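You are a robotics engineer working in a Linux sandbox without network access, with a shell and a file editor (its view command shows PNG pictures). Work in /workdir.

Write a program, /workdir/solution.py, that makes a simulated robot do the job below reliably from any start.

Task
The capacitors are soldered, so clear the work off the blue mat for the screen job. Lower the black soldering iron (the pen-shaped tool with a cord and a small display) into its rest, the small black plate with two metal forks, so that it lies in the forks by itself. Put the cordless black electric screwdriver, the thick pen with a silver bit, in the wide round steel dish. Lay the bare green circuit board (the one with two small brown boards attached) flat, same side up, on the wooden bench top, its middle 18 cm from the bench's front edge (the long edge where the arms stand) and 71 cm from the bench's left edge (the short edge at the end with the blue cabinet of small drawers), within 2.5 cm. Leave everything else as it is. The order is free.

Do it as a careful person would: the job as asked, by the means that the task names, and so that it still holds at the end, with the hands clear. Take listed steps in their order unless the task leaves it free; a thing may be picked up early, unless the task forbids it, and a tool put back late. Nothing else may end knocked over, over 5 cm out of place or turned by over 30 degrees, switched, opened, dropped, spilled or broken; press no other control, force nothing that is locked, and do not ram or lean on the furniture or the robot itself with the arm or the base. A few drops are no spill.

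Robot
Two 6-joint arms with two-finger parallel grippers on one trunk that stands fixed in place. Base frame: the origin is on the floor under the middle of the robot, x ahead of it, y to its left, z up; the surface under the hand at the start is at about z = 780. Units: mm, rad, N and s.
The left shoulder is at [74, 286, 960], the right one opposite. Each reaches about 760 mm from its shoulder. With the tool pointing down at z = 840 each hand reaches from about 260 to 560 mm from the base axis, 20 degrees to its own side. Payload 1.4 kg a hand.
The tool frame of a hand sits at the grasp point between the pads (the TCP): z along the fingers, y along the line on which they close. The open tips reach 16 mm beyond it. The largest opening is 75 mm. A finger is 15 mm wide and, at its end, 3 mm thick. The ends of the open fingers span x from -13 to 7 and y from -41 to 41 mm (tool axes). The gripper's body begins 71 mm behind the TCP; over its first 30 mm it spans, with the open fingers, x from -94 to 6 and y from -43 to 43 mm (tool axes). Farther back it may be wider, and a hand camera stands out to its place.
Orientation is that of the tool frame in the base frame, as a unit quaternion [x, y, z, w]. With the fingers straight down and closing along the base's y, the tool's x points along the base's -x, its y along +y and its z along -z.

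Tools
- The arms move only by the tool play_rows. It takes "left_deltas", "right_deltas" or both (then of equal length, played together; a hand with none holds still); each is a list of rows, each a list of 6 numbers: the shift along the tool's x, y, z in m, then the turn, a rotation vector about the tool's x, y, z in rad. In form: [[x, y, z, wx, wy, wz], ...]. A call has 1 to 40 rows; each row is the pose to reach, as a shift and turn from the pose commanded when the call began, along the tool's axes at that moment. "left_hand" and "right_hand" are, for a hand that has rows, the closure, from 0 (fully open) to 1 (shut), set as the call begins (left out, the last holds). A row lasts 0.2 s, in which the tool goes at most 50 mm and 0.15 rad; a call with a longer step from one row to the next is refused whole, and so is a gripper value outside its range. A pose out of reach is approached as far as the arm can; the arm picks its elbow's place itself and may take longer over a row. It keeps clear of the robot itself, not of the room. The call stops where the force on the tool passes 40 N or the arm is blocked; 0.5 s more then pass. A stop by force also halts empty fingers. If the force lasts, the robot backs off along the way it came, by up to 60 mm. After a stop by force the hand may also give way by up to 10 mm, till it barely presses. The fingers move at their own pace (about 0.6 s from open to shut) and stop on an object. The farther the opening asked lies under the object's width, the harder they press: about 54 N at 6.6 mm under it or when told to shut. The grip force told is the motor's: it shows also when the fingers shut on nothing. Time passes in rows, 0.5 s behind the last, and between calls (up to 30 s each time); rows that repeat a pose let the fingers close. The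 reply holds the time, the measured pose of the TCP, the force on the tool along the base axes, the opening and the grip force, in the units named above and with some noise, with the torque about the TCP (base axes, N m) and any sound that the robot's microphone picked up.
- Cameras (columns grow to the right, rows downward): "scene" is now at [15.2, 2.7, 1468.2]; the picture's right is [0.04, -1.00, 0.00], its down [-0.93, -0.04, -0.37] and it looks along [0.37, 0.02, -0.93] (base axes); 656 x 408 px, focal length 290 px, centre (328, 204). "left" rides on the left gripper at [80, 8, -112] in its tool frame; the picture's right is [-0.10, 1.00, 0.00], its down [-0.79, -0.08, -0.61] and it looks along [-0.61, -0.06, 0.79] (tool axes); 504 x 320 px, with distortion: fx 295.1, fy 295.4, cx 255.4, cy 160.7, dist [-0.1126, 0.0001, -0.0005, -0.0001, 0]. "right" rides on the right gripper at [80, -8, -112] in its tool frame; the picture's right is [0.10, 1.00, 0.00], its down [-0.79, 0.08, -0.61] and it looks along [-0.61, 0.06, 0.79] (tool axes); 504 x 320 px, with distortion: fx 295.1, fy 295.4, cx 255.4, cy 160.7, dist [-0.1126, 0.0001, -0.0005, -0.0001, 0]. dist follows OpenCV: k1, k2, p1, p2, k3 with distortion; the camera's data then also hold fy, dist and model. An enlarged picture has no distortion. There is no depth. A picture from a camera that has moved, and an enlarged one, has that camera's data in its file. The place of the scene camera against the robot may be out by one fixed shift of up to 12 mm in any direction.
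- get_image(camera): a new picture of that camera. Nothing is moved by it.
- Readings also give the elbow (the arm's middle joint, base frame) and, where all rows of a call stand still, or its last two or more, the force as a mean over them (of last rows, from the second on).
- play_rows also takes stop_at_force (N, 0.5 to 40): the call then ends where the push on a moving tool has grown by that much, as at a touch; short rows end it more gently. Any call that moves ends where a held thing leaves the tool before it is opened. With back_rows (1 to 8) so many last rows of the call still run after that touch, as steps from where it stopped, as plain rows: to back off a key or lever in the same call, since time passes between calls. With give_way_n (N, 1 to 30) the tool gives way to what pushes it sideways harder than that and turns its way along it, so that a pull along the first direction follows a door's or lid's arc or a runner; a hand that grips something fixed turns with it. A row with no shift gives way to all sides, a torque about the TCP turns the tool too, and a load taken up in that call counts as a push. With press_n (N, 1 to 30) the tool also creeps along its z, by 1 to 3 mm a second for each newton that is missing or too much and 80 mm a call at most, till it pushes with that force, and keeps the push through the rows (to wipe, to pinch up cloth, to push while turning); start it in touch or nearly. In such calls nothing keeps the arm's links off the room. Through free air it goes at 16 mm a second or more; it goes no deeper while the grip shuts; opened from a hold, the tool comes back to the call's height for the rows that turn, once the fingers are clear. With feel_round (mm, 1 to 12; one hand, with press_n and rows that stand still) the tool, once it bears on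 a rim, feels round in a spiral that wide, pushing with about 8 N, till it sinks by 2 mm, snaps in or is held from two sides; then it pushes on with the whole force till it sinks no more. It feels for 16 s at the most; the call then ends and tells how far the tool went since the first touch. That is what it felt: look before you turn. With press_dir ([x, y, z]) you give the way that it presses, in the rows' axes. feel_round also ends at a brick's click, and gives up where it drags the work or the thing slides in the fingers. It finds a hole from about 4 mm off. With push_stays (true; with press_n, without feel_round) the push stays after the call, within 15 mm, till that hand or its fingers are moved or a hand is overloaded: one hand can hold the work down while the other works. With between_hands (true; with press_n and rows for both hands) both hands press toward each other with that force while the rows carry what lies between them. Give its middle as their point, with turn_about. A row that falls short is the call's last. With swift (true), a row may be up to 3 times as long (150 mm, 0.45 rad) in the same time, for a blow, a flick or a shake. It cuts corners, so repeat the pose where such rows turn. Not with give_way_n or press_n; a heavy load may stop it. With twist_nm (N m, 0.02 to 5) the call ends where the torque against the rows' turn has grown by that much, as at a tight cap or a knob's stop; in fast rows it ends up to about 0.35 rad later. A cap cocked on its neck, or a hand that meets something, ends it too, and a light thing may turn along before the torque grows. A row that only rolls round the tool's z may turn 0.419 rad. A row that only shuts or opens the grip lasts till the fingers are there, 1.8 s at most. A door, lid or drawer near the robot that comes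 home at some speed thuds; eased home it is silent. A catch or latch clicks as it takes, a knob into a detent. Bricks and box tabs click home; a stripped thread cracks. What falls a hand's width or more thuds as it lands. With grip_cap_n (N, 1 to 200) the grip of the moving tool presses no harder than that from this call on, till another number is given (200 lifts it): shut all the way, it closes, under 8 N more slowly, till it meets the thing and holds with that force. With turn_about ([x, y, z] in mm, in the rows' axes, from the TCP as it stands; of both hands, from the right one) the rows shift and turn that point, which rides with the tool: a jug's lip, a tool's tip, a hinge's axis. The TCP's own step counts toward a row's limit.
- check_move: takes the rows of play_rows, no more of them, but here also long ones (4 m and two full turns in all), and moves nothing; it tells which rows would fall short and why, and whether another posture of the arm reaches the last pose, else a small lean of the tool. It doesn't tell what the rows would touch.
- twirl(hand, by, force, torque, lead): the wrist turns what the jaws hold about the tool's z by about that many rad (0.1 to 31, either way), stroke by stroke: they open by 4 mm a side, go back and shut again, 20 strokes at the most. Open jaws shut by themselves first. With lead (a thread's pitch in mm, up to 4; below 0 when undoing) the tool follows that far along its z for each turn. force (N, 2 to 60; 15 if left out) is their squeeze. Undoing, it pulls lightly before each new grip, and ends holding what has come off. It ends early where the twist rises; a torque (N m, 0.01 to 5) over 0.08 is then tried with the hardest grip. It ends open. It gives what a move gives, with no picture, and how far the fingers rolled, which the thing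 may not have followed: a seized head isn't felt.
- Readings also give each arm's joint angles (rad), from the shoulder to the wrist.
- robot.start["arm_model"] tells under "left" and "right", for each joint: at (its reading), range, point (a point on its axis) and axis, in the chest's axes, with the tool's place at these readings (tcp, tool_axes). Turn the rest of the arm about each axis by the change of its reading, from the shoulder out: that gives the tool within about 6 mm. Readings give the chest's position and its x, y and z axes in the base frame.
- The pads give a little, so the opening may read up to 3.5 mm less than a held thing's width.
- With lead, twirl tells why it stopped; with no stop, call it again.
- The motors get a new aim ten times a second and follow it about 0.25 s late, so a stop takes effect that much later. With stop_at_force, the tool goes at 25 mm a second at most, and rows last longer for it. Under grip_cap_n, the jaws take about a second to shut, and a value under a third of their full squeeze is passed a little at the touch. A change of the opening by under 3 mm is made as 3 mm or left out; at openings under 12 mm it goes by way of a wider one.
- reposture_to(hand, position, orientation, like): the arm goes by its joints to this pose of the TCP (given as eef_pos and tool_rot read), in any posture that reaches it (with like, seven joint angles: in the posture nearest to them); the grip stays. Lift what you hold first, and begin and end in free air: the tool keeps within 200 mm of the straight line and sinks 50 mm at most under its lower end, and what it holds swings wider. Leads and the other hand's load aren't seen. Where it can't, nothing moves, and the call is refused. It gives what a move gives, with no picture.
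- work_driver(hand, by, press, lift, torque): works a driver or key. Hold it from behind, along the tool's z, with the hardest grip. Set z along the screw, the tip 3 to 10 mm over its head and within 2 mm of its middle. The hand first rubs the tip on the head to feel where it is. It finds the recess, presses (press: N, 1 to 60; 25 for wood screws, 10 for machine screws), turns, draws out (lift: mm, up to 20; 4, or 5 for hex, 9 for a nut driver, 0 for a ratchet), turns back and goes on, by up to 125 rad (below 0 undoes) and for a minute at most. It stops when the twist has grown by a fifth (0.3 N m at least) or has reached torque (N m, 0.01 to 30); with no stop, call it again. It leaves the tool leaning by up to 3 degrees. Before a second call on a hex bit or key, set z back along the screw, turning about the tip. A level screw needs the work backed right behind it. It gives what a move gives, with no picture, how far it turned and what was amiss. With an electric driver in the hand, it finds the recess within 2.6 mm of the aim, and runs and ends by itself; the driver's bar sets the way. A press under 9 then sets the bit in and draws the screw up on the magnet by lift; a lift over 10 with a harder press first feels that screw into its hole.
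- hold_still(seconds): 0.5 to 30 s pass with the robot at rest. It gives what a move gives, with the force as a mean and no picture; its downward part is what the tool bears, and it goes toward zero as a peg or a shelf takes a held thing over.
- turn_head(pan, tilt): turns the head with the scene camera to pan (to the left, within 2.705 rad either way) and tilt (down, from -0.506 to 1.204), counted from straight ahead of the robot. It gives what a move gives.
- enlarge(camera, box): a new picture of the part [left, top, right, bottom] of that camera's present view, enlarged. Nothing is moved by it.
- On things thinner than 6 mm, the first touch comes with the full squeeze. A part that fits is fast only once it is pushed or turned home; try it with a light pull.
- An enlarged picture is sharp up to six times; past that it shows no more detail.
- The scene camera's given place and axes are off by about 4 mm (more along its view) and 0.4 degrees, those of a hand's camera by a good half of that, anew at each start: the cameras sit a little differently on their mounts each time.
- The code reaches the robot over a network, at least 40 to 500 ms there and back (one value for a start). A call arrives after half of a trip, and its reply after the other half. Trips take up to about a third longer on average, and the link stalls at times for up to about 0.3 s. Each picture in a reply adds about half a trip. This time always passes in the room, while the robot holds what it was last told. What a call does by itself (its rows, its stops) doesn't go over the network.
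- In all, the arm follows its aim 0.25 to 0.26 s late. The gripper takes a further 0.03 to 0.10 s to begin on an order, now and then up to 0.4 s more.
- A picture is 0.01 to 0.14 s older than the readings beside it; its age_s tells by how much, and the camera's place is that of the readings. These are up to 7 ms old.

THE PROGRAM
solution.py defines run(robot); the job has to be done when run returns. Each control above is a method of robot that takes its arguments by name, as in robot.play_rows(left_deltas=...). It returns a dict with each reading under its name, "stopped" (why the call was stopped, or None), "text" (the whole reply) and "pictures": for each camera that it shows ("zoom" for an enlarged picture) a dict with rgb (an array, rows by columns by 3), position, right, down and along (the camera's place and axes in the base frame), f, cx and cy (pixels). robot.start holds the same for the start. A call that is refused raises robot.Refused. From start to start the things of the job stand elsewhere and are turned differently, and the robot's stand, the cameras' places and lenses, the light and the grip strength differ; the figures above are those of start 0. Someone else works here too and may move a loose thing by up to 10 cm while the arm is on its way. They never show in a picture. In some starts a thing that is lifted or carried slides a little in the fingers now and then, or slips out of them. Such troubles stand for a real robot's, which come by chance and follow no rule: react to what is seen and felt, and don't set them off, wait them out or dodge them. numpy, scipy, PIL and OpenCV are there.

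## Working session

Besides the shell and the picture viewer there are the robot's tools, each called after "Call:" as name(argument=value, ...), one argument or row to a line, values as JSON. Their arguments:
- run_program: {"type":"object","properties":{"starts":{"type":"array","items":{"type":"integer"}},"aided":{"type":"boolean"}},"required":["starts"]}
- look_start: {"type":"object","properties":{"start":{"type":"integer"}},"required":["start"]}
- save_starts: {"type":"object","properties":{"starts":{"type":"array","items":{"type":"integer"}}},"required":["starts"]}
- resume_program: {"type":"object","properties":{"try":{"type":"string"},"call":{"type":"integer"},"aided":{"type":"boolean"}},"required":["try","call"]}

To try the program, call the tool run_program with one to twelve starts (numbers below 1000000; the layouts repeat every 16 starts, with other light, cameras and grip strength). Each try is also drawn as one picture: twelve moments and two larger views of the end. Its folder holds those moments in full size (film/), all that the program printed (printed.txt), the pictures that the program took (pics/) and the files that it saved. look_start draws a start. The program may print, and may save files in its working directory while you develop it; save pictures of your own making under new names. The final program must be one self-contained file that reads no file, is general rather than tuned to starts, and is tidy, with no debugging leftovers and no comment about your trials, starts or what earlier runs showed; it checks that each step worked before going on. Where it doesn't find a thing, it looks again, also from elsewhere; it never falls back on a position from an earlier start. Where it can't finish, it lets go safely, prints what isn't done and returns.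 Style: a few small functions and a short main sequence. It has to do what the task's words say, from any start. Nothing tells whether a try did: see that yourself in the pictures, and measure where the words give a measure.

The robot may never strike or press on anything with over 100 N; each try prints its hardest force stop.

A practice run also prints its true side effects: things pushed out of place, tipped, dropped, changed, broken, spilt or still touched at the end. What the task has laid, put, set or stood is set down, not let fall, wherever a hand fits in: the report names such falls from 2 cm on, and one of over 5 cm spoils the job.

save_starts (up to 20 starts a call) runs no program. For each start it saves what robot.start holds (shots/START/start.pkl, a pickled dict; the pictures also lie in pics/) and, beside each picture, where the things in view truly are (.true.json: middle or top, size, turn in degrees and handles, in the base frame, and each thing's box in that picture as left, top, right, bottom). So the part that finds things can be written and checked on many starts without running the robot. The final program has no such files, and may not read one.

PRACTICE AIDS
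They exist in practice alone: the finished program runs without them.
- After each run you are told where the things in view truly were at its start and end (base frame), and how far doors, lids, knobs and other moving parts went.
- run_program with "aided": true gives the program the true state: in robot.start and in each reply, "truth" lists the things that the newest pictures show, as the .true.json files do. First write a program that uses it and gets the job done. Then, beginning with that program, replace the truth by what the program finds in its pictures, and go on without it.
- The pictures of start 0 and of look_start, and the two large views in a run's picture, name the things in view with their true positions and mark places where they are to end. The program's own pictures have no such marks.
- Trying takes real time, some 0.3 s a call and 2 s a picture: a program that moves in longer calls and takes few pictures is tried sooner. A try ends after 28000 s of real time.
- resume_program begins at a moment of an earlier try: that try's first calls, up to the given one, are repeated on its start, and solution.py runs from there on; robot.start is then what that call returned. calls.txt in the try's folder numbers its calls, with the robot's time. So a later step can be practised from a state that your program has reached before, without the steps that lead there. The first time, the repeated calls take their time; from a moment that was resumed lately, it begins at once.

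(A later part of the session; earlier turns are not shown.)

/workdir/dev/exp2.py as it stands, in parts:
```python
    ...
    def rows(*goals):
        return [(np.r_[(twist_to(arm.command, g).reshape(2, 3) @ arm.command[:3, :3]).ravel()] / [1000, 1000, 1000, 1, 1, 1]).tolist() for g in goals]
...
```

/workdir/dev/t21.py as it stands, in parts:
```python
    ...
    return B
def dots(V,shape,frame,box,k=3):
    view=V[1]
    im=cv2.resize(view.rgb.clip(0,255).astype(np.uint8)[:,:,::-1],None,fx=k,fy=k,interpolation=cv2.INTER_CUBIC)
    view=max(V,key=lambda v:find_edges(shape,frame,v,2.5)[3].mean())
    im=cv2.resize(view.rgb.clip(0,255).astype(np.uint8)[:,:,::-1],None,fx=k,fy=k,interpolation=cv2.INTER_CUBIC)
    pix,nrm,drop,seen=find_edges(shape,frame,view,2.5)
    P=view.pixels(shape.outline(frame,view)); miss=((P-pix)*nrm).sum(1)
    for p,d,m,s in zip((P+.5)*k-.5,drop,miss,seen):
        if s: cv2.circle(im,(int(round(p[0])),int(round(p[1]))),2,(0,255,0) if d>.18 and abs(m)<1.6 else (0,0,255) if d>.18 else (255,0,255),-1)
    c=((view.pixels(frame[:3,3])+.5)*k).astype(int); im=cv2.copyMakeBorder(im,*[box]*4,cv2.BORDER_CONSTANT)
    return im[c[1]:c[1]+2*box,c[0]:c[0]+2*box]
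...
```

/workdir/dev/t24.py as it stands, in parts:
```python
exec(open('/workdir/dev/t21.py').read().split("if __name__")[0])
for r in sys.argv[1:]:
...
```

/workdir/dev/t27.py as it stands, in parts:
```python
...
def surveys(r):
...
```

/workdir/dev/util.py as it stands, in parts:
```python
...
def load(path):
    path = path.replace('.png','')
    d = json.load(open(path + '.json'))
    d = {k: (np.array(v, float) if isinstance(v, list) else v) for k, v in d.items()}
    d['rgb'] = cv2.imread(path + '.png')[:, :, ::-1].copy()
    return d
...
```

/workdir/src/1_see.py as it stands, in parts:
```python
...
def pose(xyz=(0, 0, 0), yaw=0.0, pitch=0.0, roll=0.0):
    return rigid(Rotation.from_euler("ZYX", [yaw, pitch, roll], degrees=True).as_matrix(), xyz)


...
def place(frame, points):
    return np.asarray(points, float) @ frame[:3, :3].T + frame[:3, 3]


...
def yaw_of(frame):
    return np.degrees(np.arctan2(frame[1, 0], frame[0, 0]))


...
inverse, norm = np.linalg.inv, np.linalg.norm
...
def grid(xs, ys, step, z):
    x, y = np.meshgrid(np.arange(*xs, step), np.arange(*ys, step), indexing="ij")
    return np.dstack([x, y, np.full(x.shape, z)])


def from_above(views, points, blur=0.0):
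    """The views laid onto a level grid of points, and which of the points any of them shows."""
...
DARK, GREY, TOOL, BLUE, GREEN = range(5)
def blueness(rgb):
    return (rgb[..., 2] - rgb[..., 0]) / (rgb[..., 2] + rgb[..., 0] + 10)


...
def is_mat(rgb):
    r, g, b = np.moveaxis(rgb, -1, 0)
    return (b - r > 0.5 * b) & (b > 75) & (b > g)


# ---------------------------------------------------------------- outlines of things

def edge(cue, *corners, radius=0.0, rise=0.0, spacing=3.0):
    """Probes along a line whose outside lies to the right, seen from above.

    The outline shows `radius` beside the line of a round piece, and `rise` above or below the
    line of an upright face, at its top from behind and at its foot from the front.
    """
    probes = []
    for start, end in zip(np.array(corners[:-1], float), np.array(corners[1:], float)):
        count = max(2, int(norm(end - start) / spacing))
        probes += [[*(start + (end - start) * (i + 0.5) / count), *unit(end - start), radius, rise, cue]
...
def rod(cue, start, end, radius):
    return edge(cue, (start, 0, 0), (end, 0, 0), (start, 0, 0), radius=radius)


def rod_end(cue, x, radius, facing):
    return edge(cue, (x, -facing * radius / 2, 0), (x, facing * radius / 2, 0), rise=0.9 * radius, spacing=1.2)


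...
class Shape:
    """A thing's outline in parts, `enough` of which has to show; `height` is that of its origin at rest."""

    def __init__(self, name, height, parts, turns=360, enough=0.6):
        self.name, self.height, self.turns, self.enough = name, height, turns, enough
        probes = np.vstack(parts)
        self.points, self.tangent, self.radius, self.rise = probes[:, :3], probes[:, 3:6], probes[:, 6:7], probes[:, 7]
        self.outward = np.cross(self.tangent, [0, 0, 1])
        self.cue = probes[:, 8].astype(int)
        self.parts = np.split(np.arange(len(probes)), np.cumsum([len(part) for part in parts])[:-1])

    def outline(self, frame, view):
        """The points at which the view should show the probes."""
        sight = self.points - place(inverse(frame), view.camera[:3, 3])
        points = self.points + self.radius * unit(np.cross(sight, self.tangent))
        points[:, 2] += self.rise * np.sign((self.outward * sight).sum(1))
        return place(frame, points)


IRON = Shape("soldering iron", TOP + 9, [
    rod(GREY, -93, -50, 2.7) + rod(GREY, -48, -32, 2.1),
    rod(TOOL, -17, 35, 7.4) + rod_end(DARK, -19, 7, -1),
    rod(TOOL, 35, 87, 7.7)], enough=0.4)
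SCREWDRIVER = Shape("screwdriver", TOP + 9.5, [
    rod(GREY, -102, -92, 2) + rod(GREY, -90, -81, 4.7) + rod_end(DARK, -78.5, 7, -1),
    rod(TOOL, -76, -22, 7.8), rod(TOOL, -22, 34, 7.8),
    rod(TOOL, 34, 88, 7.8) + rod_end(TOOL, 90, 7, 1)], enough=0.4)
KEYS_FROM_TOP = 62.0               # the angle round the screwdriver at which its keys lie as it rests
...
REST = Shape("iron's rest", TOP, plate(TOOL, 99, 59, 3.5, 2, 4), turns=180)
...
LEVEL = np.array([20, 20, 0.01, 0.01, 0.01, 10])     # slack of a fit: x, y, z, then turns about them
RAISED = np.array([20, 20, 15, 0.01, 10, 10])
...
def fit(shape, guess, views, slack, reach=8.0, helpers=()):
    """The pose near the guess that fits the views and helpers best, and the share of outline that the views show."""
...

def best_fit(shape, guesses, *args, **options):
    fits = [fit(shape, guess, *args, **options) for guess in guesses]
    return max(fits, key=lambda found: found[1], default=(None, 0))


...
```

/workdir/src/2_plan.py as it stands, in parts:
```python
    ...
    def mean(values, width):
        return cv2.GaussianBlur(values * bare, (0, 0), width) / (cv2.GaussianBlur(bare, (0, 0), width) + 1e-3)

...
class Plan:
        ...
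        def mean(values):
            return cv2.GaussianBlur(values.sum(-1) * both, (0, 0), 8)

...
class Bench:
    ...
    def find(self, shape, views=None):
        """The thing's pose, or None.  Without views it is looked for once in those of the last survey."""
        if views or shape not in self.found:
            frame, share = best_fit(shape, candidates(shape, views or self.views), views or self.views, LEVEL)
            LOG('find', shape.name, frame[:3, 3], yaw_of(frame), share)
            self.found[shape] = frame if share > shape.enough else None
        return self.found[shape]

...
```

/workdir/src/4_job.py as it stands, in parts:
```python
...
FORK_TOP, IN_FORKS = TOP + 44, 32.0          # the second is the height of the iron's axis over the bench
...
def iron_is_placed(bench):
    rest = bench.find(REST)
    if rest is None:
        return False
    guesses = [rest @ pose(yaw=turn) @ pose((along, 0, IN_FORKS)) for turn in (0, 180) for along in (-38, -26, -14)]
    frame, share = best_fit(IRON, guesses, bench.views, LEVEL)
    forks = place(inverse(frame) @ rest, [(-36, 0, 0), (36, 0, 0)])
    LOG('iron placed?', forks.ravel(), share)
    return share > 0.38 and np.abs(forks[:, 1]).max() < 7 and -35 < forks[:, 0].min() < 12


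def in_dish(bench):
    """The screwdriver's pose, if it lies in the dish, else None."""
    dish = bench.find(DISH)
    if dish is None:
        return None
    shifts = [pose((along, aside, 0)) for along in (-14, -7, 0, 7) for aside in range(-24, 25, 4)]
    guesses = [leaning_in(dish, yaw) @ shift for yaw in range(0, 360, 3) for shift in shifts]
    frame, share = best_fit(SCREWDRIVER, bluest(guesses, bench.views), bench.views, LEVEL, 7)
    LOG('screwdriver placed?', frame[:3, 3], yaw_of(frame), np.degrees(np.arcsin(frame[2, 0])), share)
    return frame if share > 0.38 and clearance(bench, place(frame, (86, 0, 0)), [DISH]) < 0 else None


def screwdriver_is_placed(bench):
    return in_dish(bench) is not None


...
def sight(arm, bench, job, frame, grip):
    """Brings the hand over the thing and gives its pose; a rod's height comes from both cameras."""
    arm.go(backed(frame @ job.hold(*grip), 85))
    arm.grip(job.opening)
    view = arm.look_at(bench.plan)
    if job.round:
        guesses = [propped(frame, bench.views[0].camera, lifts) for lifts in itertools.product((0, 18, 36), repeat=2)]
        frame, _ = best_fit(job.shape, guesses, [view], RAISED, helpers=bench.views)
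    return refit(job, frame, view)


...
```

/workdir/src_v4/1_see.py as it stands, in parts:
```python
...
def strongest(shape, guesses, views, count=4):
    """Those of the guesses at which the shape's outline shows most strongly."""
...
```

View /workdir/v/a.png

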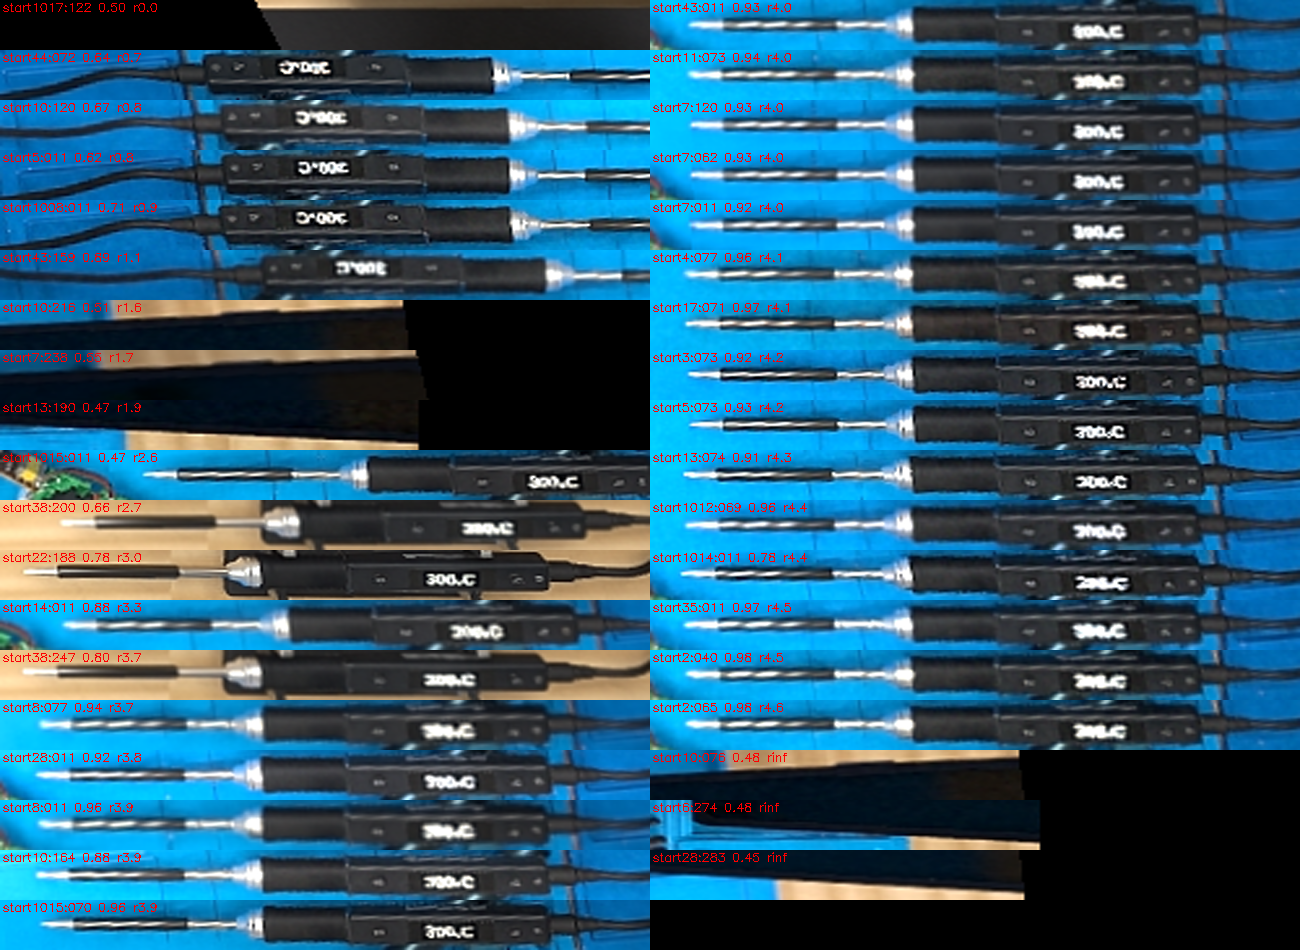

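```bash
cd /workdir && cp -r src src_v6 && python3 - <<'EOF'
import re
p='/workdir/src/1_see.py'; s=open(p).read()
s=s.replace('''    return (b - r > 0.5 * b) & (b > 75) & (b > g)
''','''    return (b - r > 0.5 * b) & (b > 75) & (b > g)


def is_black(rgb):
    return np.abs(blueness(rgb)) < 0.13


def is_teal(rgb):
    return np.abs(blueness(rgb) - 0.28) < 0.14


def is_bright(rgb):
    return rgb.max(-1) > 90
''')
s=s.replace('''    """A thing's outline in parts, `enough` of which has to show; `height` is that of its origin at rest."""

    def __init__(self, name, height, parts, turns=360, enough=0.6):
        self.name, self.height, self.turns, self.enough = name, height, turns, enough
''','''    """A thing's outline in parts, `enough` of which has to show; `height` is that of its origin at rest.

    `paint` lists stretches along a rod, each with its radius and a test of its colour.
    """

    def __init__(self, name, height, parts, turns=360, enough=0.6, paint=()):
        self.name, self.height, self.turns, self.enough, self.paint = name, height, turns, enough, paint
''')
s=s.replace('''    rod(TOOL, 35, 87, 7.7)], enough=0.4)''','''    rod(TOOL, 35, 87, 7.7)], enough=0.4, paint=[(-44, -21, 1, is_bright), (-15, 85, 5, is_black)])''')
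s=s.replace('''    rod(TOOL, 34, 88, 7.8) + rod_end(TOOL, 90, 7, 1)], enough=0.4)''','''    rod(TOOL, 34, 88, 7.8) + rod_end(TOOL, 90, 7, 1)], enough=0.4, paint=[(-74, 86, 5, is_teal)])''')
s=s.replace('''def best_fit(shape, guesses, *args, **options):
    fits = [fit(shape, guess, *args, **options) for guess in guesses]
    return max(fits, key=lambda found: found[1], default=(None, 0))
''','''def paint_match(shape, frame, views):
    """How well the colours agree with the shape's paint, from 0 to 1; they tell the two rods and their ends apart."""
    match = 1.0
    for start, end, radius, has_colour in shape.paint:
        rgb, seen = from_above(views, place(frame, grid((start, end), (-radius, radius + 1), 1.0, 0.0)), 0.7)
        match = min(match, has_colour(rgb[seen]).mean() / 0.6 if seen.any() else 1)
    return match


def best_fit(shape, guesses, views, *args, **options):
    """The best of the fits from these guesses, and how well its outline and colours agree."""
    fits = [fit(shape, guess, views, *args, **options) for guess in guesses]
    fits = [(frame, share * paint_match(shape, frame, views)) for frame, share in fits]
    return max(fits, key=lambda found: found[1], default=(None, 0))
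''')
open(p,'w').write(s)
EOF
cat > dev/t35.py <<'EOF'
import sys
part=int(sys.argv[1]); sys.argv=sys.argv[:1]
exec(open('/workdir/dev/t27.py').read().split("if __name__")[0])
cv2.setNumThreads(1)
recs={r['name']:r for p in (0,1) for r in pickle.load(open(f'/workdir/v/cands{p}.pkl','rb'))}
def fracs(shape,frame,views):
    out=[]
    for start,end,radius,t in shape.paint:
        rgb,seen=from_above(views,place(frame,grid((start,end),(-radius,radius+1),1.0,0.0)),0.7); out.append(t(rgb[seen]).mean() if seen.any() else 1)
    return out
out=[]
for r in sorted({x['run'] for x in recs.values()})[part::2]:
    for k,B in enumerate(surveys(r)):
        if B.name not in recs: break
        for shape in (IRON,SCREWDRIVER):
            out.append((B.name,k,shape.name,[(f,s,paint_match(shape,f,B.views),fracs(shape,f,B.views)) for f,s in recs[B.name][shape.name] if s>0.25]))
pickle.dump(out,open(f'/workdir/v/paint{part}.pkl','wb'))
EOF
export OMP_NUM_THREADS=1 OPENBLAS_NUM_THREADS=1; python3 dev/t35.py 0 & python3 dev/t35.py 1; wait
cat > dev/t36.py <<'EOF'
exec(open('/workdir/dev/off.py').read())
D=[e for p in (0,1) for e in pickle.load(open(f'/workdir/v/paint{p}.pkl','rb'))]
fmt=lambda e:'(%d,%d,%d) s%.2f p%.2f %s'%(*e[0][:2,3],yaw_of(e[0]),e[1],e[2],np.array(e[3]))
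sc=lambda e:e[1]*e[2]
for sh in ('soldering iron','screwdriver'):
    print('=====',sh); rows=[]
    for n,k,s_,L in D:
        if s_!=sh or not L: continue
        L=sorted(L,key=lambda e:-sc(e)); b=L[0]
        other=[e for e in L if norm(e[0][:2,3]-b[0][:2,3])>7 or abs((yaw_of(e[0])-yaw_of(b[0])+180)%360-180)>20]
        rows.append((n,k,b,other[0] if other else (np.eye(4),0,0,[])))
    acc=[r for r in rows if sc(r[2])>0.4]
    print('accepted',len(acc),'of',len(rows),'first surveys',sum(r[1]==0 for r in acc),'/',sum(r[1]==0 for r in rows))
    print('min fractions',np.percentile([min(r[2][3]) for r in acc],[0,2,10,50]))
    for n,k,b,o in sorted(acc,key=lambda r:sc(r[2])-sc(r[3]))[:14]: print(n,k,fmt(b),'|',fmt(o))
    print('lowest accepted')
    for n,k,b,o in sorted(acc,key=lambda r:sc(r[2]))[:10]: print(n,k,fmt(b))
    print('highest rejected')
    for n,k,b,o in sorted([r for r in rows if sc(r[2])<=0.4],key=lambda r:-sc(r[2]))[:8]: print(n,k,fmt(b))
EOF
python3 dev/t36.py
```

```text
===== soldering iron
accepted 133 of 245 first surveys 44 / 44
min fractions [0.48 0.49 0.96 0.99]
014_start14:011 0 (529,-48,-83) s0.90 p1.00 [1. 1.] | (528,-37,-83) s0.88 p1.00 [0.83 0.99]
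015_start38:011 0 (573,-102,-83) s0.87 p1.00 [1. 1.] | (572,-91,-83) s0.84 p1.00 [0.84 0.98]
014_start14:073 1 (529,-48,-83) s0.93 p1.00 [1.   0.99] | (528,-37,-83) s0.89 p1.00 [0.83 0.99]
016_start45:063 1 (518,-92,-83) s0.93 p1.00 [1.   0.99] | (516,-79,-83) s0.85 p1.00 [0.71 0.96]
017_start1010:011 0 (528,-52,-83) s0.95 p1.00 [1.   0.99] | (526,-39,-83) s0.87 p1.00 [0.78 0.96]
015_start38:191 3 (474,-203,-90) s0.80 p1.00 [1. 1.] | (475,-189,-90) s0.67 p1.00 [0.74 1.  ]
015_start38:200 4 (474,-203,-91) s0.80 p1.00 [1. 1.] | (475,-189,-90) s0.66 p1.00 [0.74 1.  ]
015_start38:290 6 (474,-203,-90) s0.79 p1.00 [1. 1.] | (475,-189,-90) s0.65 p1.00 [0.74 1.  ]
015_start38:247 5 (474,-203,-90) s0.80 p1.00 [1. 1.] | (475,-189,-90) s0.64 p1.00 [0.74 1.  ]
015_start38:137 2 (474,-203,-91) s0.66 p1.00 [1. 1.] | (819,232,89) s0.37 p1.00 [1.  0.7]
016_start44:011 0 (531,-54,-84) s0.77 p1.00 [1.   0.92] | (526,-8,-84) s0.42 p1.00 [0.87 0.65]
017_start1016:011 0 (521,7,-83) s0.88 p1.00 [1.   0.98] | (517,45,-83) s0.52 p1.00 [1.   0.74]
016_start43:060 1 (520,12,-83) s0.96 p1.00 [1.   0.99] | (515,52,-83) s0.52 p1.00 [1.   0.75]
013_start8:011 0 (522,4,-83) s0.94 p1.00 [1.   0.99] | (518,44,-83) s0.49 p1.00 [1.   0.72]
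lowest accepted
017_start1016:153 6 (420,-37,-86) s0.60 p0.81 [1.   0.48]
017_start1016:146 5 (420,-37,-86) s0.60 p0.81 [1.   0.48]
017_start1016:139 4 (420,-37,-86) s0.60 p0.81 [1.   0.49]
017_start1016:125 2 (420,-37,-86) s0.60 p0.82 [1.   0.49]
017_start1016:132 3 (420,-37,-86) s0.60 p0.82 [1.   0.49]
017_start1017:122 2 (175,-460,90) s0.50 p1.00 [1. 1.]
017_start1017:173 3 (175,-460,90) s0.50 p1.00 [1. 1.]
017_start1015:179 3 (426,-88,-88) s0.58 p1.00 [1.   0.99]
016_start43:308 6 (422,-79,-88) s0.58 p1.00 [1.   0.99]
012_start6:222 4 (480,-204,-90) s0.62 p1.00 [1. 1.]
highest rejected
015_start7:229 4 (765,347,90) s0.39 p1.00 [1.  0.7]
015_start7:238 5 (766,347,90) s0.39 p1.00 [1.  0.7]
015_start7:285 6 (765,347,90) s0.39 p1.00 [1.  0.7]
014_start15:191 3 (774,240,89) s0.33 p1.00 [1.   0.71]
014_start3:127 2 (851,134,-170) s0.54 p0.30 [0.32 0.18]
014_start3:180 3 (862,46,-177) s0.53 p0.29 [0.62 0.17]
014_start17:126 2 (562,-53,-134) s0.75 p0.10 [1.   0.06]
014_start12:129 2 (845,134,-170) s0.50 p0.15 [1.   0.09]
===== screwdriver
accepted 178 of 245 first surveys 44 / 44
min fractions [0.68 0.7  0.73 0.79]
017_start1017:068 1 (556,-76,-134) s0.66 p1.00 [0.72] | (547,-84,45) s0.62 p1.00 [0.7]
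016_start46:011 0 (550,-78,-134) s0.62 p1.00 [0.74] | (542,-86,45) s0.55 p1.00 [0.73]
016_start46:130 2 (551,-78,-134) s0.61 p1.00 [0.83] | (542,-86,45) s0.53 p1.00 [0.83]
017_start1016:070 1 (548,-17,-134) s0.77 p1.00 [0.74] | (539,-26,45) s0.67 p1.00 [0.74]
016_start46:073 1 (551,-78,-134) s0.60 p1.00 [0.73] | (542,-86,45) s0.50 p1.00 [0.73]
017_start1017:011 0 (556,-76,-134) s0.61 p1.00 [0.72] | (547,-84,45) s0.51 p1.00 [0.72]
015_start33:071 1 (551,-60,-134) s0.71 p1.00 [0.79] | (543,-68,45) s0.59 p1.00 [0.78]
012_start2:011 0 (558,-73,-134) s0.72 p1.00 [0.73] | (550,-81,45) s0.60 p1.00 [0.72]
013_start2:011 0 (558,-73,-134) s0.72 p1.00 [0.73] | (550,-81,45) s0.60 p1.00 [0.72]
013_start8:077 1 (549,-19,-134) s0.72 p1.00 [0.79] | (541,-27,45) s0.59 p1.00 [0.77]
017_start1009:011 0 (547,-66,-134) s0.72 p1.00 [0.78] | (539,-75,45) s0.58 p1.00 [0.78]
016_start44:011 0 (557,-78,-134) s0.78 p1.00 [0.71] | (549,-87,45) s0.63 p1.00 [0.7]
014_start9:175 3 (541,-63,-135) s0.79 p1.00 [0.89] | (532,-72,44) s0.64 p1.00 [0.88]
012_start8:177 3 (549,-20,-134) s0.78 p1.00 [0.9] | (541,-28,45) s0.64 p1.00 [0.89]
lowest accepted
016_start46:073 1 (551,-78,-134) s0.60 p1.00 [0.73]
016_start46:130 2 (551,-78,-134) s0.61 p1.00 [0.83]
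017_start1017:011 0 (556,-76,-134) s0.61 p1.00 [0.72]
016_start46:011 0 (550,-78,-134) s0.62 p1.00 [0.74]
017_start1017:068 1 (556,-76,-134) s0.66 p1.00 [0.72]
014_start16:011 0 (554,-116,-135) s0.67 p1.00 [0.76]
013_start2:076 1 (558,-73,-134) s0.70 p1.00 [0.73]
015_start38:011 0 (599,-125,-135) s0.70 p1.00 [0.76]
014_start9:011 0 (547,-63,-134) s0.70 p1.00 [0.78]
015_start38:078 1 (599,-125,-135) s0.70 p1.00 [0.76]
highest rejected
014_start11:190 3 (847,104,-173) s0.49 p0.56 [0.34]
014_start3:180 3 (812,44,-177) s0.47 p0.56 [0.34]
017_start1015:179 3 (779,108,-173) s0.49 p0.53 [0.32]
013_start5:186 3 (783,86,-175) s0.49 p0.51 [0.31]
016_start42:312 6 (772,53,-177) s0.52 p0.46 [0.27]
016_start42:271 5 (772,53,-177) s0.49 p0.47 [0.28]
015_start7:238 5 (853,125,-172) s0.45 p0.50 [0.3]
017_start1008:182 3 (843,74,-174) s0.46 p0.49 [0.29]
```

```bash
cd /workdir && cat > dev/t37.py <<'EOF'
exec(open('/workdir/dev/off.py').read())
D=pickle.load(open('/workdir/v/strips.pkl','rb'))
import collections
for name,yaw,xs in (('soldering iron',-83,range(-50,-4,2)),('screwdriver',-134,range(-108,-68,2))):
    best={}
    for n,sh,f,s,rgb,seen in D:
        if sh==name and abs(yaw_of(f)-yaw)<12 and s>0.55 and s>best.get(n,(0,))[0]: best[n]=(s,rgb)
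    A=np.array([cv2.GaussianBlur(v[1].astype(np.float32),(0,0),0.7) for v in best.values()]); print(name,len(A))
    for x in xs:
        c=A[:,x+120,10:15]; h=np.median(blueness(c),1); v=np.median(c.max(-1),1)
        print(x,'hue',np.percentile(h,[2,50,98]),'v',np.percentile(v,[2,50,98]).round())
    if name=='screwdriver':
        ims=[cv2.resize(v[1].transpose(1,0,2)[:,:,::-1],None,fx=2.6,fy=2,interpolation=cv2.INTER_CUBIC) for v in list(best.values())[::7]][:20]
        cv2.imwrite('/workdir/v/a.png',np.hstack([np.vstack(ims[:10]),np.vstack(ims[10:20])]))
EOF
python3 dev/t37.py
```

```text
soldering iron 131
-50 hue [-0.13  0.17  0.31] v [ 67. 116. 189.]
-48 hue [-0.13  0.1   0.19] v [124. 172. 220.]
-46 hue [-0.13  0.11  0.19] v [146. 180. 211.]
-44 hue [-0.12  0.11  0.19] v [146. 179. 219.]
-42 hue [-0.13  0.11  0.2 ] v [143. 180. 212.]
-40 hue [-0.13  0.11  0.18] v [142. 173. 206.]
-38 hue [-0.14  0.1   0.17] v [138. 170. 206.]
-36 hue [-0.16  0.1   0.17] v [135. 173. 220.]
-34 hue [-0.14  0.1   0.16] v [126. 173. 217.]
-32 hue [-0.08  0.1   0.17] v [147. 188. 220.]
-30 hue [-0.04  0.1   0.16] v [178. 214. 242.]
-28 hue [-0.02  0.09  0.18] v [199. 222. 251.]
-26 hue [-0.03  0.04  0.15] v [188. 216. 244.]
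-24 hue [-0.02  0.    0.02] v [172. 247. 254.]
-22 hue [-0.01 -0.    0.  ] v [215. 253. 255.]
-20 hue [-0.03 -0.    0.01] v [108. 200. 229.]
-18 hue [-0.04  0.02  0.05] v [44. 68. 83.]
-16 hue [-0.03  0.02  0.04] v [42. 61. 73.]
-14 hue [-0.03  0.01  0.04] v [42. 62. 74.]
-12 hue [-0.03  0.01  0.04] v [43. 62. 75.]
-10 hue [-0.03  0.01  0.04] v [44. 62. 75.]
-8 hue [-0.02  0.01  0.04] v [42. 60. 73.]
-6 hue [-0.02  0.01  0.04] v [41. 59. 71.]
screwdriver 178
-108 hue [0.24 0.37 0.52] v [218. 239. 255.]
-106 hue [0.13 0.26 0.35] v [209. 235. 255.]
-104 hue [0.1  0.21 0.31] v [213. 232. 253.]
-102 hue [0.04 0.12 0.2 ] v [222. 242. 254.]
-100 hue [0.01 0.06 0.12] v [231. 248. 255.]
-98 hue [0.   0.06 0.09] v [235. 247. 255.]
-96 hue [0.   0.05 0.09] v [228. 244. 254.]
-94 hue [-0.    0.05  0.08] v [222. 241. 253.]
-92 hue [-0.    0.05  0.11] v [172. 218. 249.]
-90 hue [-0.    0.09  0.18] v [ 96. 129. 197.]
-88 hue [0.   0.09 0.15] v [115. 132. 167.]
-86 hue [-0.    0.07  0.12] v [132. 147. 181.]
-84 hue [-0.01  0.06  0.1 ] v [148. 165. 194.]
-82 hue [0.   0.09 0.17] v [134. 163. 199.]
-80 hue [0.09 0.2  0.26] v [105. 127. 166.]
-78 hue [0.15 0.22 0.27] v [105. 130. 164.]
-76 hue [0.16 0.22 0.27] v [107. 131. 167.]
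-74 hue [0.15 0.22 0.27] v [108. 133. 170.]
-72 hue [0.15 0.22 0.27] v [109. 135. 170.]
-70 hue [0.16 0.22 0.27] v [110. 136. 170.]
```

View /workdir/v/a.png

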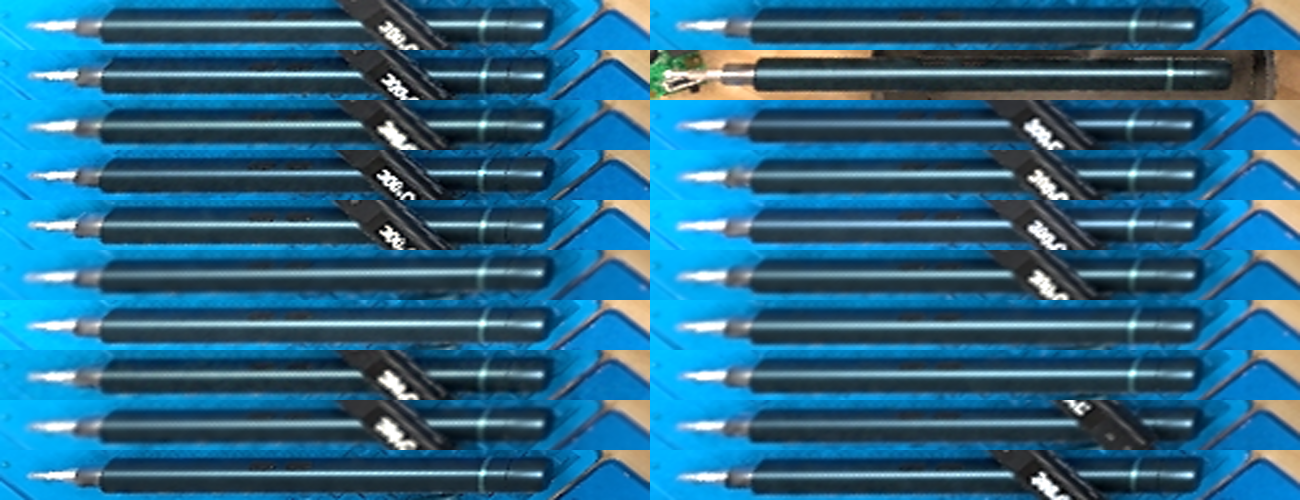

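```bash
cd /workdir && python3 - <<'EOF'
p='/workdir/src/1_see.py'; s=open(p).read()
s=s.replace('''    return np.abs(blueness(rgb)) < 0.13
''','''    return (np.abs(blueness(rgb)) < 0.13) & (rgb.max(-1) < 130)
''')
s=s.replace('''def is_bright(rgb):
    return rgb.max(-1) > 90
''','''def is_steel(rgb):
    return (np.abs(blueness(rgb) - 0.06) < 0.2) & (rgb.max(-1) > 75)
''')
s=s.replace('''    rod(TOOL, 35, 87, 7.7)], enough=0.4, paint=[(-44, -21, 1, is_bright), (-15, 85, 5, is_black)])''',
'''    rod(TOOL, 35, 87, 7.7)],
    enough=0.4, paint=[(-29, -21, 2, is_steel), (-17, -9, 3, is_black), (-9, 85, 5, is_black)])''')
s=s.replace('''    rod(TOOL, 34, 88, 7.8) + rod_end(TOOL, 90, 7, 1)], enough=0.4, paint=[(-74, 86, 5, is_teal)])''',
'''    rod(TOOL, 34, 88, 7.8) + rod_end(TOOL, 90, 7, 1)],
    enough=0.4, paint=[(-98, -82, 1, is_steel), (-74, 86, 5, is_teal)])''')
s=s.replace("if seen.any() else 1)","if seen.any() else 0.5)")
open(p,'w').write(s)
p='/workdir/src/4_job.py'; s=open(p).read()
s=s.replace('''        frame, _ = best_fit(job.shape, guesses, [view], RAISED, helpers=bench.views)
''','''        frame, _ = strongest(fit(job.shape, guess, [view], RAISED, helpers=bench.views) for guess in guesses)
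''')
open(p,'w').write(s)
p='/workdir/src/1_see.py'; s=open(p).read()
s=s.replace('''def best_fit(shape, guesses, views, *args, **options):
    """The best of the fits from these guesses, and how well its outline and colours agree."""
    fits = [fit(shape, guess, views, *args, **options) for guess in guesses]
    fits = [(frame, share * paint_match(shape, frame, views)) for frame, share in fits]
    return max(fits, key=lambda found: found[1], default=(None, 0))
''','''def strongest(fits):
    return max(fits, key=lambda found: found[1], default=(None, 0))


def best_fit(shape, guesses, views, slack=LEVEL, reach=8.0):
    """The best of the fits from these guesses, and how well its outline and colours agree."""
    fits = [fit(shape, guess, views, slack, reach) for guess in guesses]
    return strongest((frame, share * paint_match(shape, frame, views)) for frame, share in fits)
''')
open(p,'w').write(s)
p='/workdir/src/2_plan.py'; s=open(p).read()
s=s.replace("views or self.views, LEVEL)","views or self.views)")
open(p,'w').write(s)
p='/workdir/src/4_job.py'; s=open(p).read()
s=s.replace("best_fit(IRON, guesses, bench.views, LEVEL)","best_fit(IRON, guesses, bench.views)").replace("bench.views, LEVEL, 7)","bench.views, reach=7)")
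open(p,'w').write(s)
EOF
export OMP_NUM_THREADS=1 OPENBLAS_NUM_THREADS=1; python3 dev/t35.py 0 & python3 dev/t35.py 1; wait; python3 dev/t36.py | cut -c1-170
```

```text
===== soldering iron
accepted 126 of 245 first surveys 44 / 44
min fractions [0.84 0.87 0.88 0.9 ]
012_start6:222 4 (480,-204,-90) s0.62 p1.00 [1.   1.   0.92] | (859,482,0) s0.35 p0.67 [0.4  0.98 0.69]
012_start6:274 5 (480,-204,-90) s0.63 p1.00 [1.   1.   0.92] | (859,482,0) s0.34 p0.67 [0.4  1.   0.68]
012_start6:187 3 (480,-204,-90) s0.65 p1.00 [1.   1.   0.92] | (859,482,0) s0.35 p0.67 [0.4  0.98 0.69]
014_start22:130 2 (461,-209,-91) s0.70 p1.00 [1.   1.   0.93] | (848,474,0) s0.35 p0.67 [0.4  1.   0.62]
014_start22:188 3 (461,-209,-91) s0.78 p1.00 [1.   1.   0.93] | (848,474,0) s0.35 p0.62 [0.38 1.   0.65]
017_start1015:179 3 (426,-88,-88) s0.58 p1.00 [1.   1.   0.92] | (788,107,8) s0.47 p0.00 [0.   0.   0.12]
016_start43:308 6 (422,-79,-88) s0.58 p1.00 [1.   1.   0.89] | (788,114,9) s0.45 p0.00 [0.   0.   0.14]
016_start44:011 0 (531,-54,-84) s0.77 p1.00 [1.   1.   0.85] | (526,-8,-84) s0.42 p0.42 [0.7  0.25 0.57]
015_start28:011 0 (528,-47,-83) s0.92 p1.00 [0.95 1.   0.91] | (523,-2,-83) s0.45 p0.65 [0.62 0.39 0.62]
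017_start1015:011 0 (524,8,-83) s0.97 p1.00 [1.   1.   0.93] | (519,47,-83) s0.47 p0.68 [0.8  0.41 0.66]
015_start38:011 0 (573,-102,-83) s0.87 p1.00 [1.   1.   0.91] | (568,-58,-84) s0.48 p0.48 [0.8  0.29 0.63]
015_start38:137 2 (474,-203,-91) s0.66 p1.00 [1.   1.   0.91] | (618,-107,-135) s0.79 p0.00 [1. 0. 0.]
016_start45:198 4 (498,-79,-83) s0.92 p1.00 [1.  1.  0.9] | (502,-115,95) s0.40 p0.62 [0.38 0.57 0.65]
015_start38:200 4 (474,-203,-91) s0.80 p1.00 [1.  1.  0.9] | (860,481,0) s0.28 p0.44 [0.45 1.   0.26]
lowest accepted
017_start1015:179 3 (426,-88,-88) s0.58 p1.00 [1.   1.   0.92]
016_start43:308 6 (422,-79,-88) s0.58 p1.00 [1.   1.   0.89]
012_start6:222 4 (480,-204,-90) s0.62 p1.00 [1.   1.   0.92]
012_start6:274 5 (480,-204,-90) s0.63 p1.00 [1.   1.   0.92]
012_start6:187 3 (480,-204,-90) s0.65 p1.00 [1.   1.   0.92]
015_start38:137 2 (474,-203,-91) s0.66 p1.00 [1.   1.   0.91]
014_start22:130 2 (461,-209,-91) s0.70 p1.00 [1.   1.   0.93]
017_start1011:112 2 (530,-53,-84) s0.75 p1.00 [1.   1.   0.91]
016_start44:072 1 (531,-54,-83) s0.76 p1.00 [0.95 1.   0.84]
016_start44:011 0 (531,-54,-84) s0.77 p1.00 [1.   1.   0.85]
highest rejected
017_start1016:132 3 (420,-37,-86) s0.60 p0.54 [1.   1.   0.32]
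017_start1016:125 2 (420,-37,-86) s0.60 p0.54 [1.   1.   0.32]
017_start1016:139 4 (420,-37,-86) s0.60 p0.53 [1.   1.   0.32]
017_start1016:153 6 (420,-37,-86) s0.60 p0.53 [1.   1.   0.32]
017_start1016:146 5 (420,-37,-86) s0.60 p0.53 [1.   1.   0.32]
017_start1017:122 2 (175,-460,90) s0.50 p0.50 [1. 1. 1.]
017_start1017:173 3 (175,-460,90) s0.50 p0.50 [1. 1. 1.]
014_start12:129 2 (845,134,-170) s0.50 p0.14 [1.   0.37 0.08]
===== screwdriver
accepted 178 of 245 first surveys 44 / 44
min fractions [0.68 0.7  0.73 0.79]
014_start14:188 3 (308,36,-138) s0.80 p1.00 [1.   0.99] | (308,36,41) s0.49 p1.00 [0.94 0.96]
014_start17:185 3 (288,56,-123) s0.87 p1.00 [1.   0.73] | (288,57,56) s0.46 p1.00 [0.85 0.69]
015_start38:011 0 (599,-125,-135) s0.70 p1.00 [1.   0.76] | (831,60,-175) s0.51 p0.49 [1.   0.29]
012_start6:011 0 (604,-126,-135) s0.76 p1.00 [1.   0.77] | (833,61,-175) s0.52 p0.50 [1.   0.43]
016_start46:073 1 (551,-78,-134) s0.60 p1.00 [0.85 0.73] | (527,-91,-83) s0.45 p0.18 [1.   0.11]
012_start13:062 1 (558,-128,-134) s0.78 p1.00 [1.   0.77] | (853,65,-175) s0.51 p0.50 [1.   0.52]
014_start22:011 0 (587,-131,-135) s0.79 p1.00 [1.   0.79] | (817,53,-176) s0.51 p0.50 [1.   0.46]
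016_start41:011 0 (561,-73,-134) s0.77 p1.00 [1.   0.79] | (837,47,-177) s0.46 p0.50 [1.   0.38]
016_start46:011 0 (550,-78,-134) s0.62 p1.00 [0.85 0.74] | (527,-92,-83) s0.46 p0.17 [1.  0.1]
015_start38:078 1 (599,-125,-135) s0.70 p1.00 [1.   0.76] | (830,-13,178) s0.51 p0.31 [1.   0.19]
014_start15:011 0 (556,-119,-135) s0.76 p1.00 [1.   0.77] | (847,74,-174) s0.42 p0.50 [1.   0.41]
014_start12:073 1 (536,-73,-135) s0.78 p1.00 [1.   0.79] | (838,47,-177) s0.47 p0.50 [1.  0.3]
012_start10:011 0 (548,-78,-135) s0.78 p1.00 [1.   0.74] | (831,40,-178) s0.46 p0.50 [1.   0.41]
016_start41:072 1 (561,-73,-134) s0.74 p1.00 [1.   0.78] | (837,47,-177) s0.46 p0.39 [1.   0.23]
lowest accepted
016_start46:073 1 (551,-78,-134) s0.60 p1.00 [0.85 0.73]
016_start46:130 2 (551,-78,-134) s0.61 p1.00 [0.88 0.83]
017_start1017:011 0 (556,-76,-134) s0.61 p1.00 [1.   0.72]
016_start46:011 0 (550,-78,-134) s0.62 p1.00 [0.85 0.74]
017_start1017:068 1 (556,-76,-134) s0.66 p1.00 [1.   0.72]
014_start16:011 0 (554,-116,-135) s0.67 p1.00 [1.   0.76]
013_start2:076 1 (558,-73,-134) s0.70 p1.00 [1.   0.73]
015_start38:011 0 (599,-125,-135) s0.70 p1.00 [1.   0.76]
014_start9:011 0 (547,-63,-134) s0.70 p1.00 [1.   0.78]
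015_start38:078 1 (599,-125,-135) s0.70 p1.00 [1.   0.76]
highest rejected
014_start11:190 3 (847,104,-173) s0.49 p0.50 [1.   0.34]
013_start5:186 3 (808,88,-174) s0.47 p0.50 [1.  0.3]
015_start7:238 5 (853,125,-172) s0.45 p0.50 [1.  0.3]
017_start1008:182 3 (843,74,-174) s0.46 p0.49 [1.   0.29]
015_start7:229 4 (853,125,-172) s0.45 p0.49 [1.  0.3]
015_start7:285 6 (853,125,-172) s0.45 p0.49 [1.  0.3]
014_start12:190 3 (828,46,-177) s0.45 p0.49 [1.   0.29]
013_start10:190 3 (825,121,-171) s0.46 p0.44 [1.   0.26]
```

```bash
cd /workdir && cat > dev/t38.py <<'EOF'
import sys
part=int(sys.argv[1]); sys.argv=sys.argv[:1]
exec(open('/workdir/dev/t27.py').read().split("if __name__")[0])
cv2.setNumThreads(1)
L=[]
def LOG(*a): L.append(a)
pm=paint_match
for r in sorted(glob.glob('/workdir/runs/01[5-7]_*'))[part::2]:
    S=list(surveys(r)); 
    pick=S[2:5] if '1011' not in r else S[3:6]
    for B in pick:
        del L[:]; a=iron_is_placed(B); si=[x[-1] for x in L if x[0]=='iron placed?']
        del L[:]; b=screwdriver_is_placed(B); ss=[x[-1] for x in L if x[0]=='screwdriver placed?']
        paint_match=lambda *a:1
        del L[:]; a0=iron_is_placed(B); si0=[x[-1] for x in L if x[0]=='iron placed?']
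        del L[:]; b0=screwdriver_is_placed(B); ss0=[x[-1] for x in L if x[0]=='screwdriver placed?']
        paint_match=pm
        print(B.name,'iron',int(a),np.array(si+si0),'DIFF'*int(a!=a0),'sd',int(b),np.array(ss+ss0),'DIFF'*int(b!=b0),flush=True)
EOF
export OMP_NUM_THREADS=1 OPENBLAS_NUM_THREADS=1; python3 dev/t38.py 0 > v/o0.txt & python3 dev/t38.py 1 > v/o1.txt; wait; sort v/o0.txt v/o1.txt
```

```text
015_start28:132 iron 1 [0.52 0.53]  sd 0 [0.   0.06] 
015_start28:195 iron 1 [0.52 0.58]  sd 1 [0.87 0.87] 
015_start28:204 iron 1 [0.53 0.55]  sd 1 [0.89 0.89] 
015_start32:120 iron 0 [0.1  0.16]  sd 0 [0.   0.06] 
015_start32:174 iron 1 [0.51 0.51]  sd 0 [0.   0.03] 
015_start32:229 iron 1 [0.53 0.53]  sd 1 [0.8 0.8] 
015_start33:127 iron 0 [0.38 0.54] DIFF sd 0 [0.   0.01] 
015_start33:184 iron 1 [0.45 0.54]  sd 1 [0.76 0.76] 
015_start33:193 iron 1 [0.42 0.52]  sd 1 [0.74 0.74] 
015_start35:127 iron 1 [0.87 0.87]  sd 0 [0.   0.01] 
015_start35:188 iron 1 [0.88 0.88]  sd 1 [0.82 0.82] 
015_start35:197 iron 1 [0.9 0.9]  sd 1 [0.83 0.83] 
015_start38:137 iron 1 [0.72 0.72]  sd 0 [0. 0.] 
015_start38:191 iron 1 [0.8 0.8]  sd 1 [0.72 0.72] 
015_start38:200 iron 1 [0.82 0.82]  sd 1 [0.72 0.72] 
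015_start7:120 iron 0 [0.09 0.17]  sd 0 [0.  0.1] 
015_start7:174 iron 1 [0.66 0.66]  sd 0 [0.   0.09] 
015_start7:229 iron 1 [0.68 0.68]  sd 1 [0.86 0.86] 
016_start41:127 iron 1 [0.72 0.72]  sd 0 [0.   0.01] 
016_start41:182 iron 1 [0.72 0.72]  sd 1 [0.74 0.74] 
016_start41:229 iron 1 [0.72 0.72]  sd 1 [0.62 0.62] 
016_start42:133 iron 1 [0.49 0.56]  sd 0 [0.   0.02] 
016_start42:188 iron 1 [0.53 0.55]  sd 1 [0.85 0.85] 
016_start42:230 iron 1 [0.53 0.55]  sd 1 [0.86 0.86] 
016_start43:115 iron 0 [0.12 0.15]  sd 0 [0.   0.01] 
016_start43:159 iron 0 [0.1  0.15]  sd 0 [0.   0.02] 
016_start43:211 iron 1 [0.69 0.69]  sd 0 [0.   0.02] 
016_start44:128 iron 1 [0.45 0.59]  sd 0 [0.   0.02] 
016_start44:186 iron 1 [0.45 0.59]  sd 1 [0.74 0.74] 
016_start44:229 iron 1 [0.47 0.6 ]  sd 1 [0.79 0.79] 
016_start45:105 iron 0 [0.11 0.15]  sd 0 [0.   0.02] 
016_start45:158 iron 0 [0.12 0.15]  sd 0 [0.   0.01] 
016_start45:198 iron 0 [0.11 0.15]  sd 0 [0.   0.02] 
016_start46:130 iron 1 [0.77 0.77]  sd 0 [0.   0.02] 
016_start46:187 iron 1 [0.81 0.81]  sd 1 [0.76 0.76] 
016_start46:230 iron 1 [0.81 0.81]  sd 1 [0.75 0.75] 
017_start1008:125 iron 1 [0.47 0.57]  sd 0 [0.   0.02] 
017_start1008:182 iron 1 [0.61 0.64]  sd 1 [0.66 0.66] 
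017_start1009:122 iron 1 [0.45 0.51]  sd 0 [0.   0.03] 
017_start1009:174 iron 1 [0.49 0.49]  sd 1 [0.87 0.87] 
017_start1010:121 iron 1 [0.55 0.55]  sd 0 [0.   0.01] 
017_start1010:180 iron 1 [0.58 0.58]  sd 1 [0.78 0.78] 
017_start1011:162 iron 1 [0.56 0.56]  sd 0 [0.   0.03] 
017_start1011:204 iron 0 [0.08 0.16]  sd 0 [0.01 0.1 ] 
017_start1011:262 iron 0 [0.63 0.63]  sd 0 [0.02 0.12] 
017_start1012:123 iron 1 [0.55 0.59]  sd 0 [0.   0.03] 
017_start1012:175 iron 1 [0.57 0.59]  sd 0 [0.   0.02] 
017_start1012:227 iron 1 [0.54 0.61]  sd 1 [0.93 0.93] 
017_start1013:111 iron 0 [0.09 0.15]  sd 0 [0.   0.06] 
017_start1013:163 iron 1 [0.64 0.64]  sd 0 [0.   0.05] 
017_start1013:207 iron 1 [0.63 0.67]  sd 0 [0.   0.06] 
017_start1014:126 iron 1 [0.91 0.91]  sd 0 [0.   0.03] 
017_start1014:182 iron 1 [0.87 0.87]  sd 1 [0.92 0.92] 
017_start1015:126 iron 1 [0.6 0.6]  sd 0 [0.   0.02] 
017_start1015:179 iron 1 [0.64 0.64]  sd 1 [0.9 0.9] 
017_start1016:125 iron 0 [0.1  0.45] DIFF sd 0 [0.   0.04] 
017_start1016:132 iron 0 [0.09 0.45] DIFF sd 0 [0.   0.05] 
017_start1016:139 iron 0 [0.1  0.45] DIFF sd 0 [0.   0.04] 
017_start1017:122 iron 1 [0.67 0.67]  sd 0 [0. 0.] 
017_start1017:173 iron 1 [0.68 0.68]  sd 1 [0.91 0.91] 
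```

```bash
cd /workdir && cat > dev/t39.py <<'EOF'
exec(open('/workdir/dev/t27.py').read().split("if __name__")[0])
exec('def dots'+open('/workdir/dev/t21.py').read().split('def dots')[1].split("if __name__")[0])
ims=[]
for name in sys.argv[1:]:
    r,n=name.split(':')
    B=next(B for B in surveys('/workdir/runs/'+r) if B.name==name)
    rest=B.find(REST); rest=rest@pose(yaw=0 if rest[1,0]<0 else 180)
    R=[]
    for along in range(-44,-5,6):
        f,s=fit(IRON,rest@pose((along,0,IN_FORKS)),B.views,LEVEL); R.append((f,s,paint_match(IRON,f,B.views)))
    print(name,[(round((inverse(rest)@f)[0,3]),round(s,2),round(p,2)) for f,s,p in R])
    f=max(R,key=lambda e:e[1]*e[2])[0]
    ims.append(dots(B.views,IRON,f,330,3)[200:460])
if len(ims)%2: ims.append(ims[0]*0)
cv2.imwrite('/workdir/v/a.png',np.vstack([np.hstack(ims[i:i+2]) for i in range(0,len(ims),2)]))
EOF
python3 dev/t39.py 015_start33:127 016_start44:128 017_start1008:125 017_start1009:122 015_start32:174 017_start1011:262 | sed 's/np.float64//g'
```

```text
015_start33:127 [(-44, (0.55), (0.24)), (-38, (0.53), (0.24)), (-35, (0.3), (0.0)), (-23, (0.38), 1.0), (-23, (0.38), 1.0), (-23, (0.37), 1.0), (-8, (0.28), (0.0))]
016_start44:128 [(-35, (0.5), (0.09)), (-35, (0.44), (0.09)), (-35, (0.45), (0.15)), (-21, (0.45), 1.0), (-21, (0.45), 1.0), (-21, (0.45), 1.0), (-8, (0.35), (0.0))]
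017_start1008:125 [(-36, (0.46), (0.75)), (-36, (0.43), (0.75)), (-36, (0.43), 1.0), (-29, (0.46), (0.06)), (-16, (0.48), 1.0), (-16, (0.47), 1.0), (-16, (0.48), 1.0)]
017_start1009:122 [(-42, (0.46), (0.21)), (-41, (0.3), (0.12)), (-25, (0.41), 1.0), (-25, (0.45), 1.0), (-25, (0.44), 1.0), (-25, (0.44), 1.0), (-6, (0.32), (0.0))]
015_start32:174 [(-37, (0.51), (0.54)), (-37, (0.49), (0.54)), (-37, (0.33), (0.5)), (-19, (0.43), 1.0), (-13, (0.52), 1.0), (-13, (0.51), 1.0), (-13, (0.5), 1.0)]
017_start1011:262 [(-35, (0.41), 1.0), (-35, (0.57), 1.0), (-35, (0.69), 1.0), (-35, (0.63), 1.0), (-14, (0.29), (0.0)), (-14, (0.29), (0.0)), (-3, (0.29), (0.0))]
```

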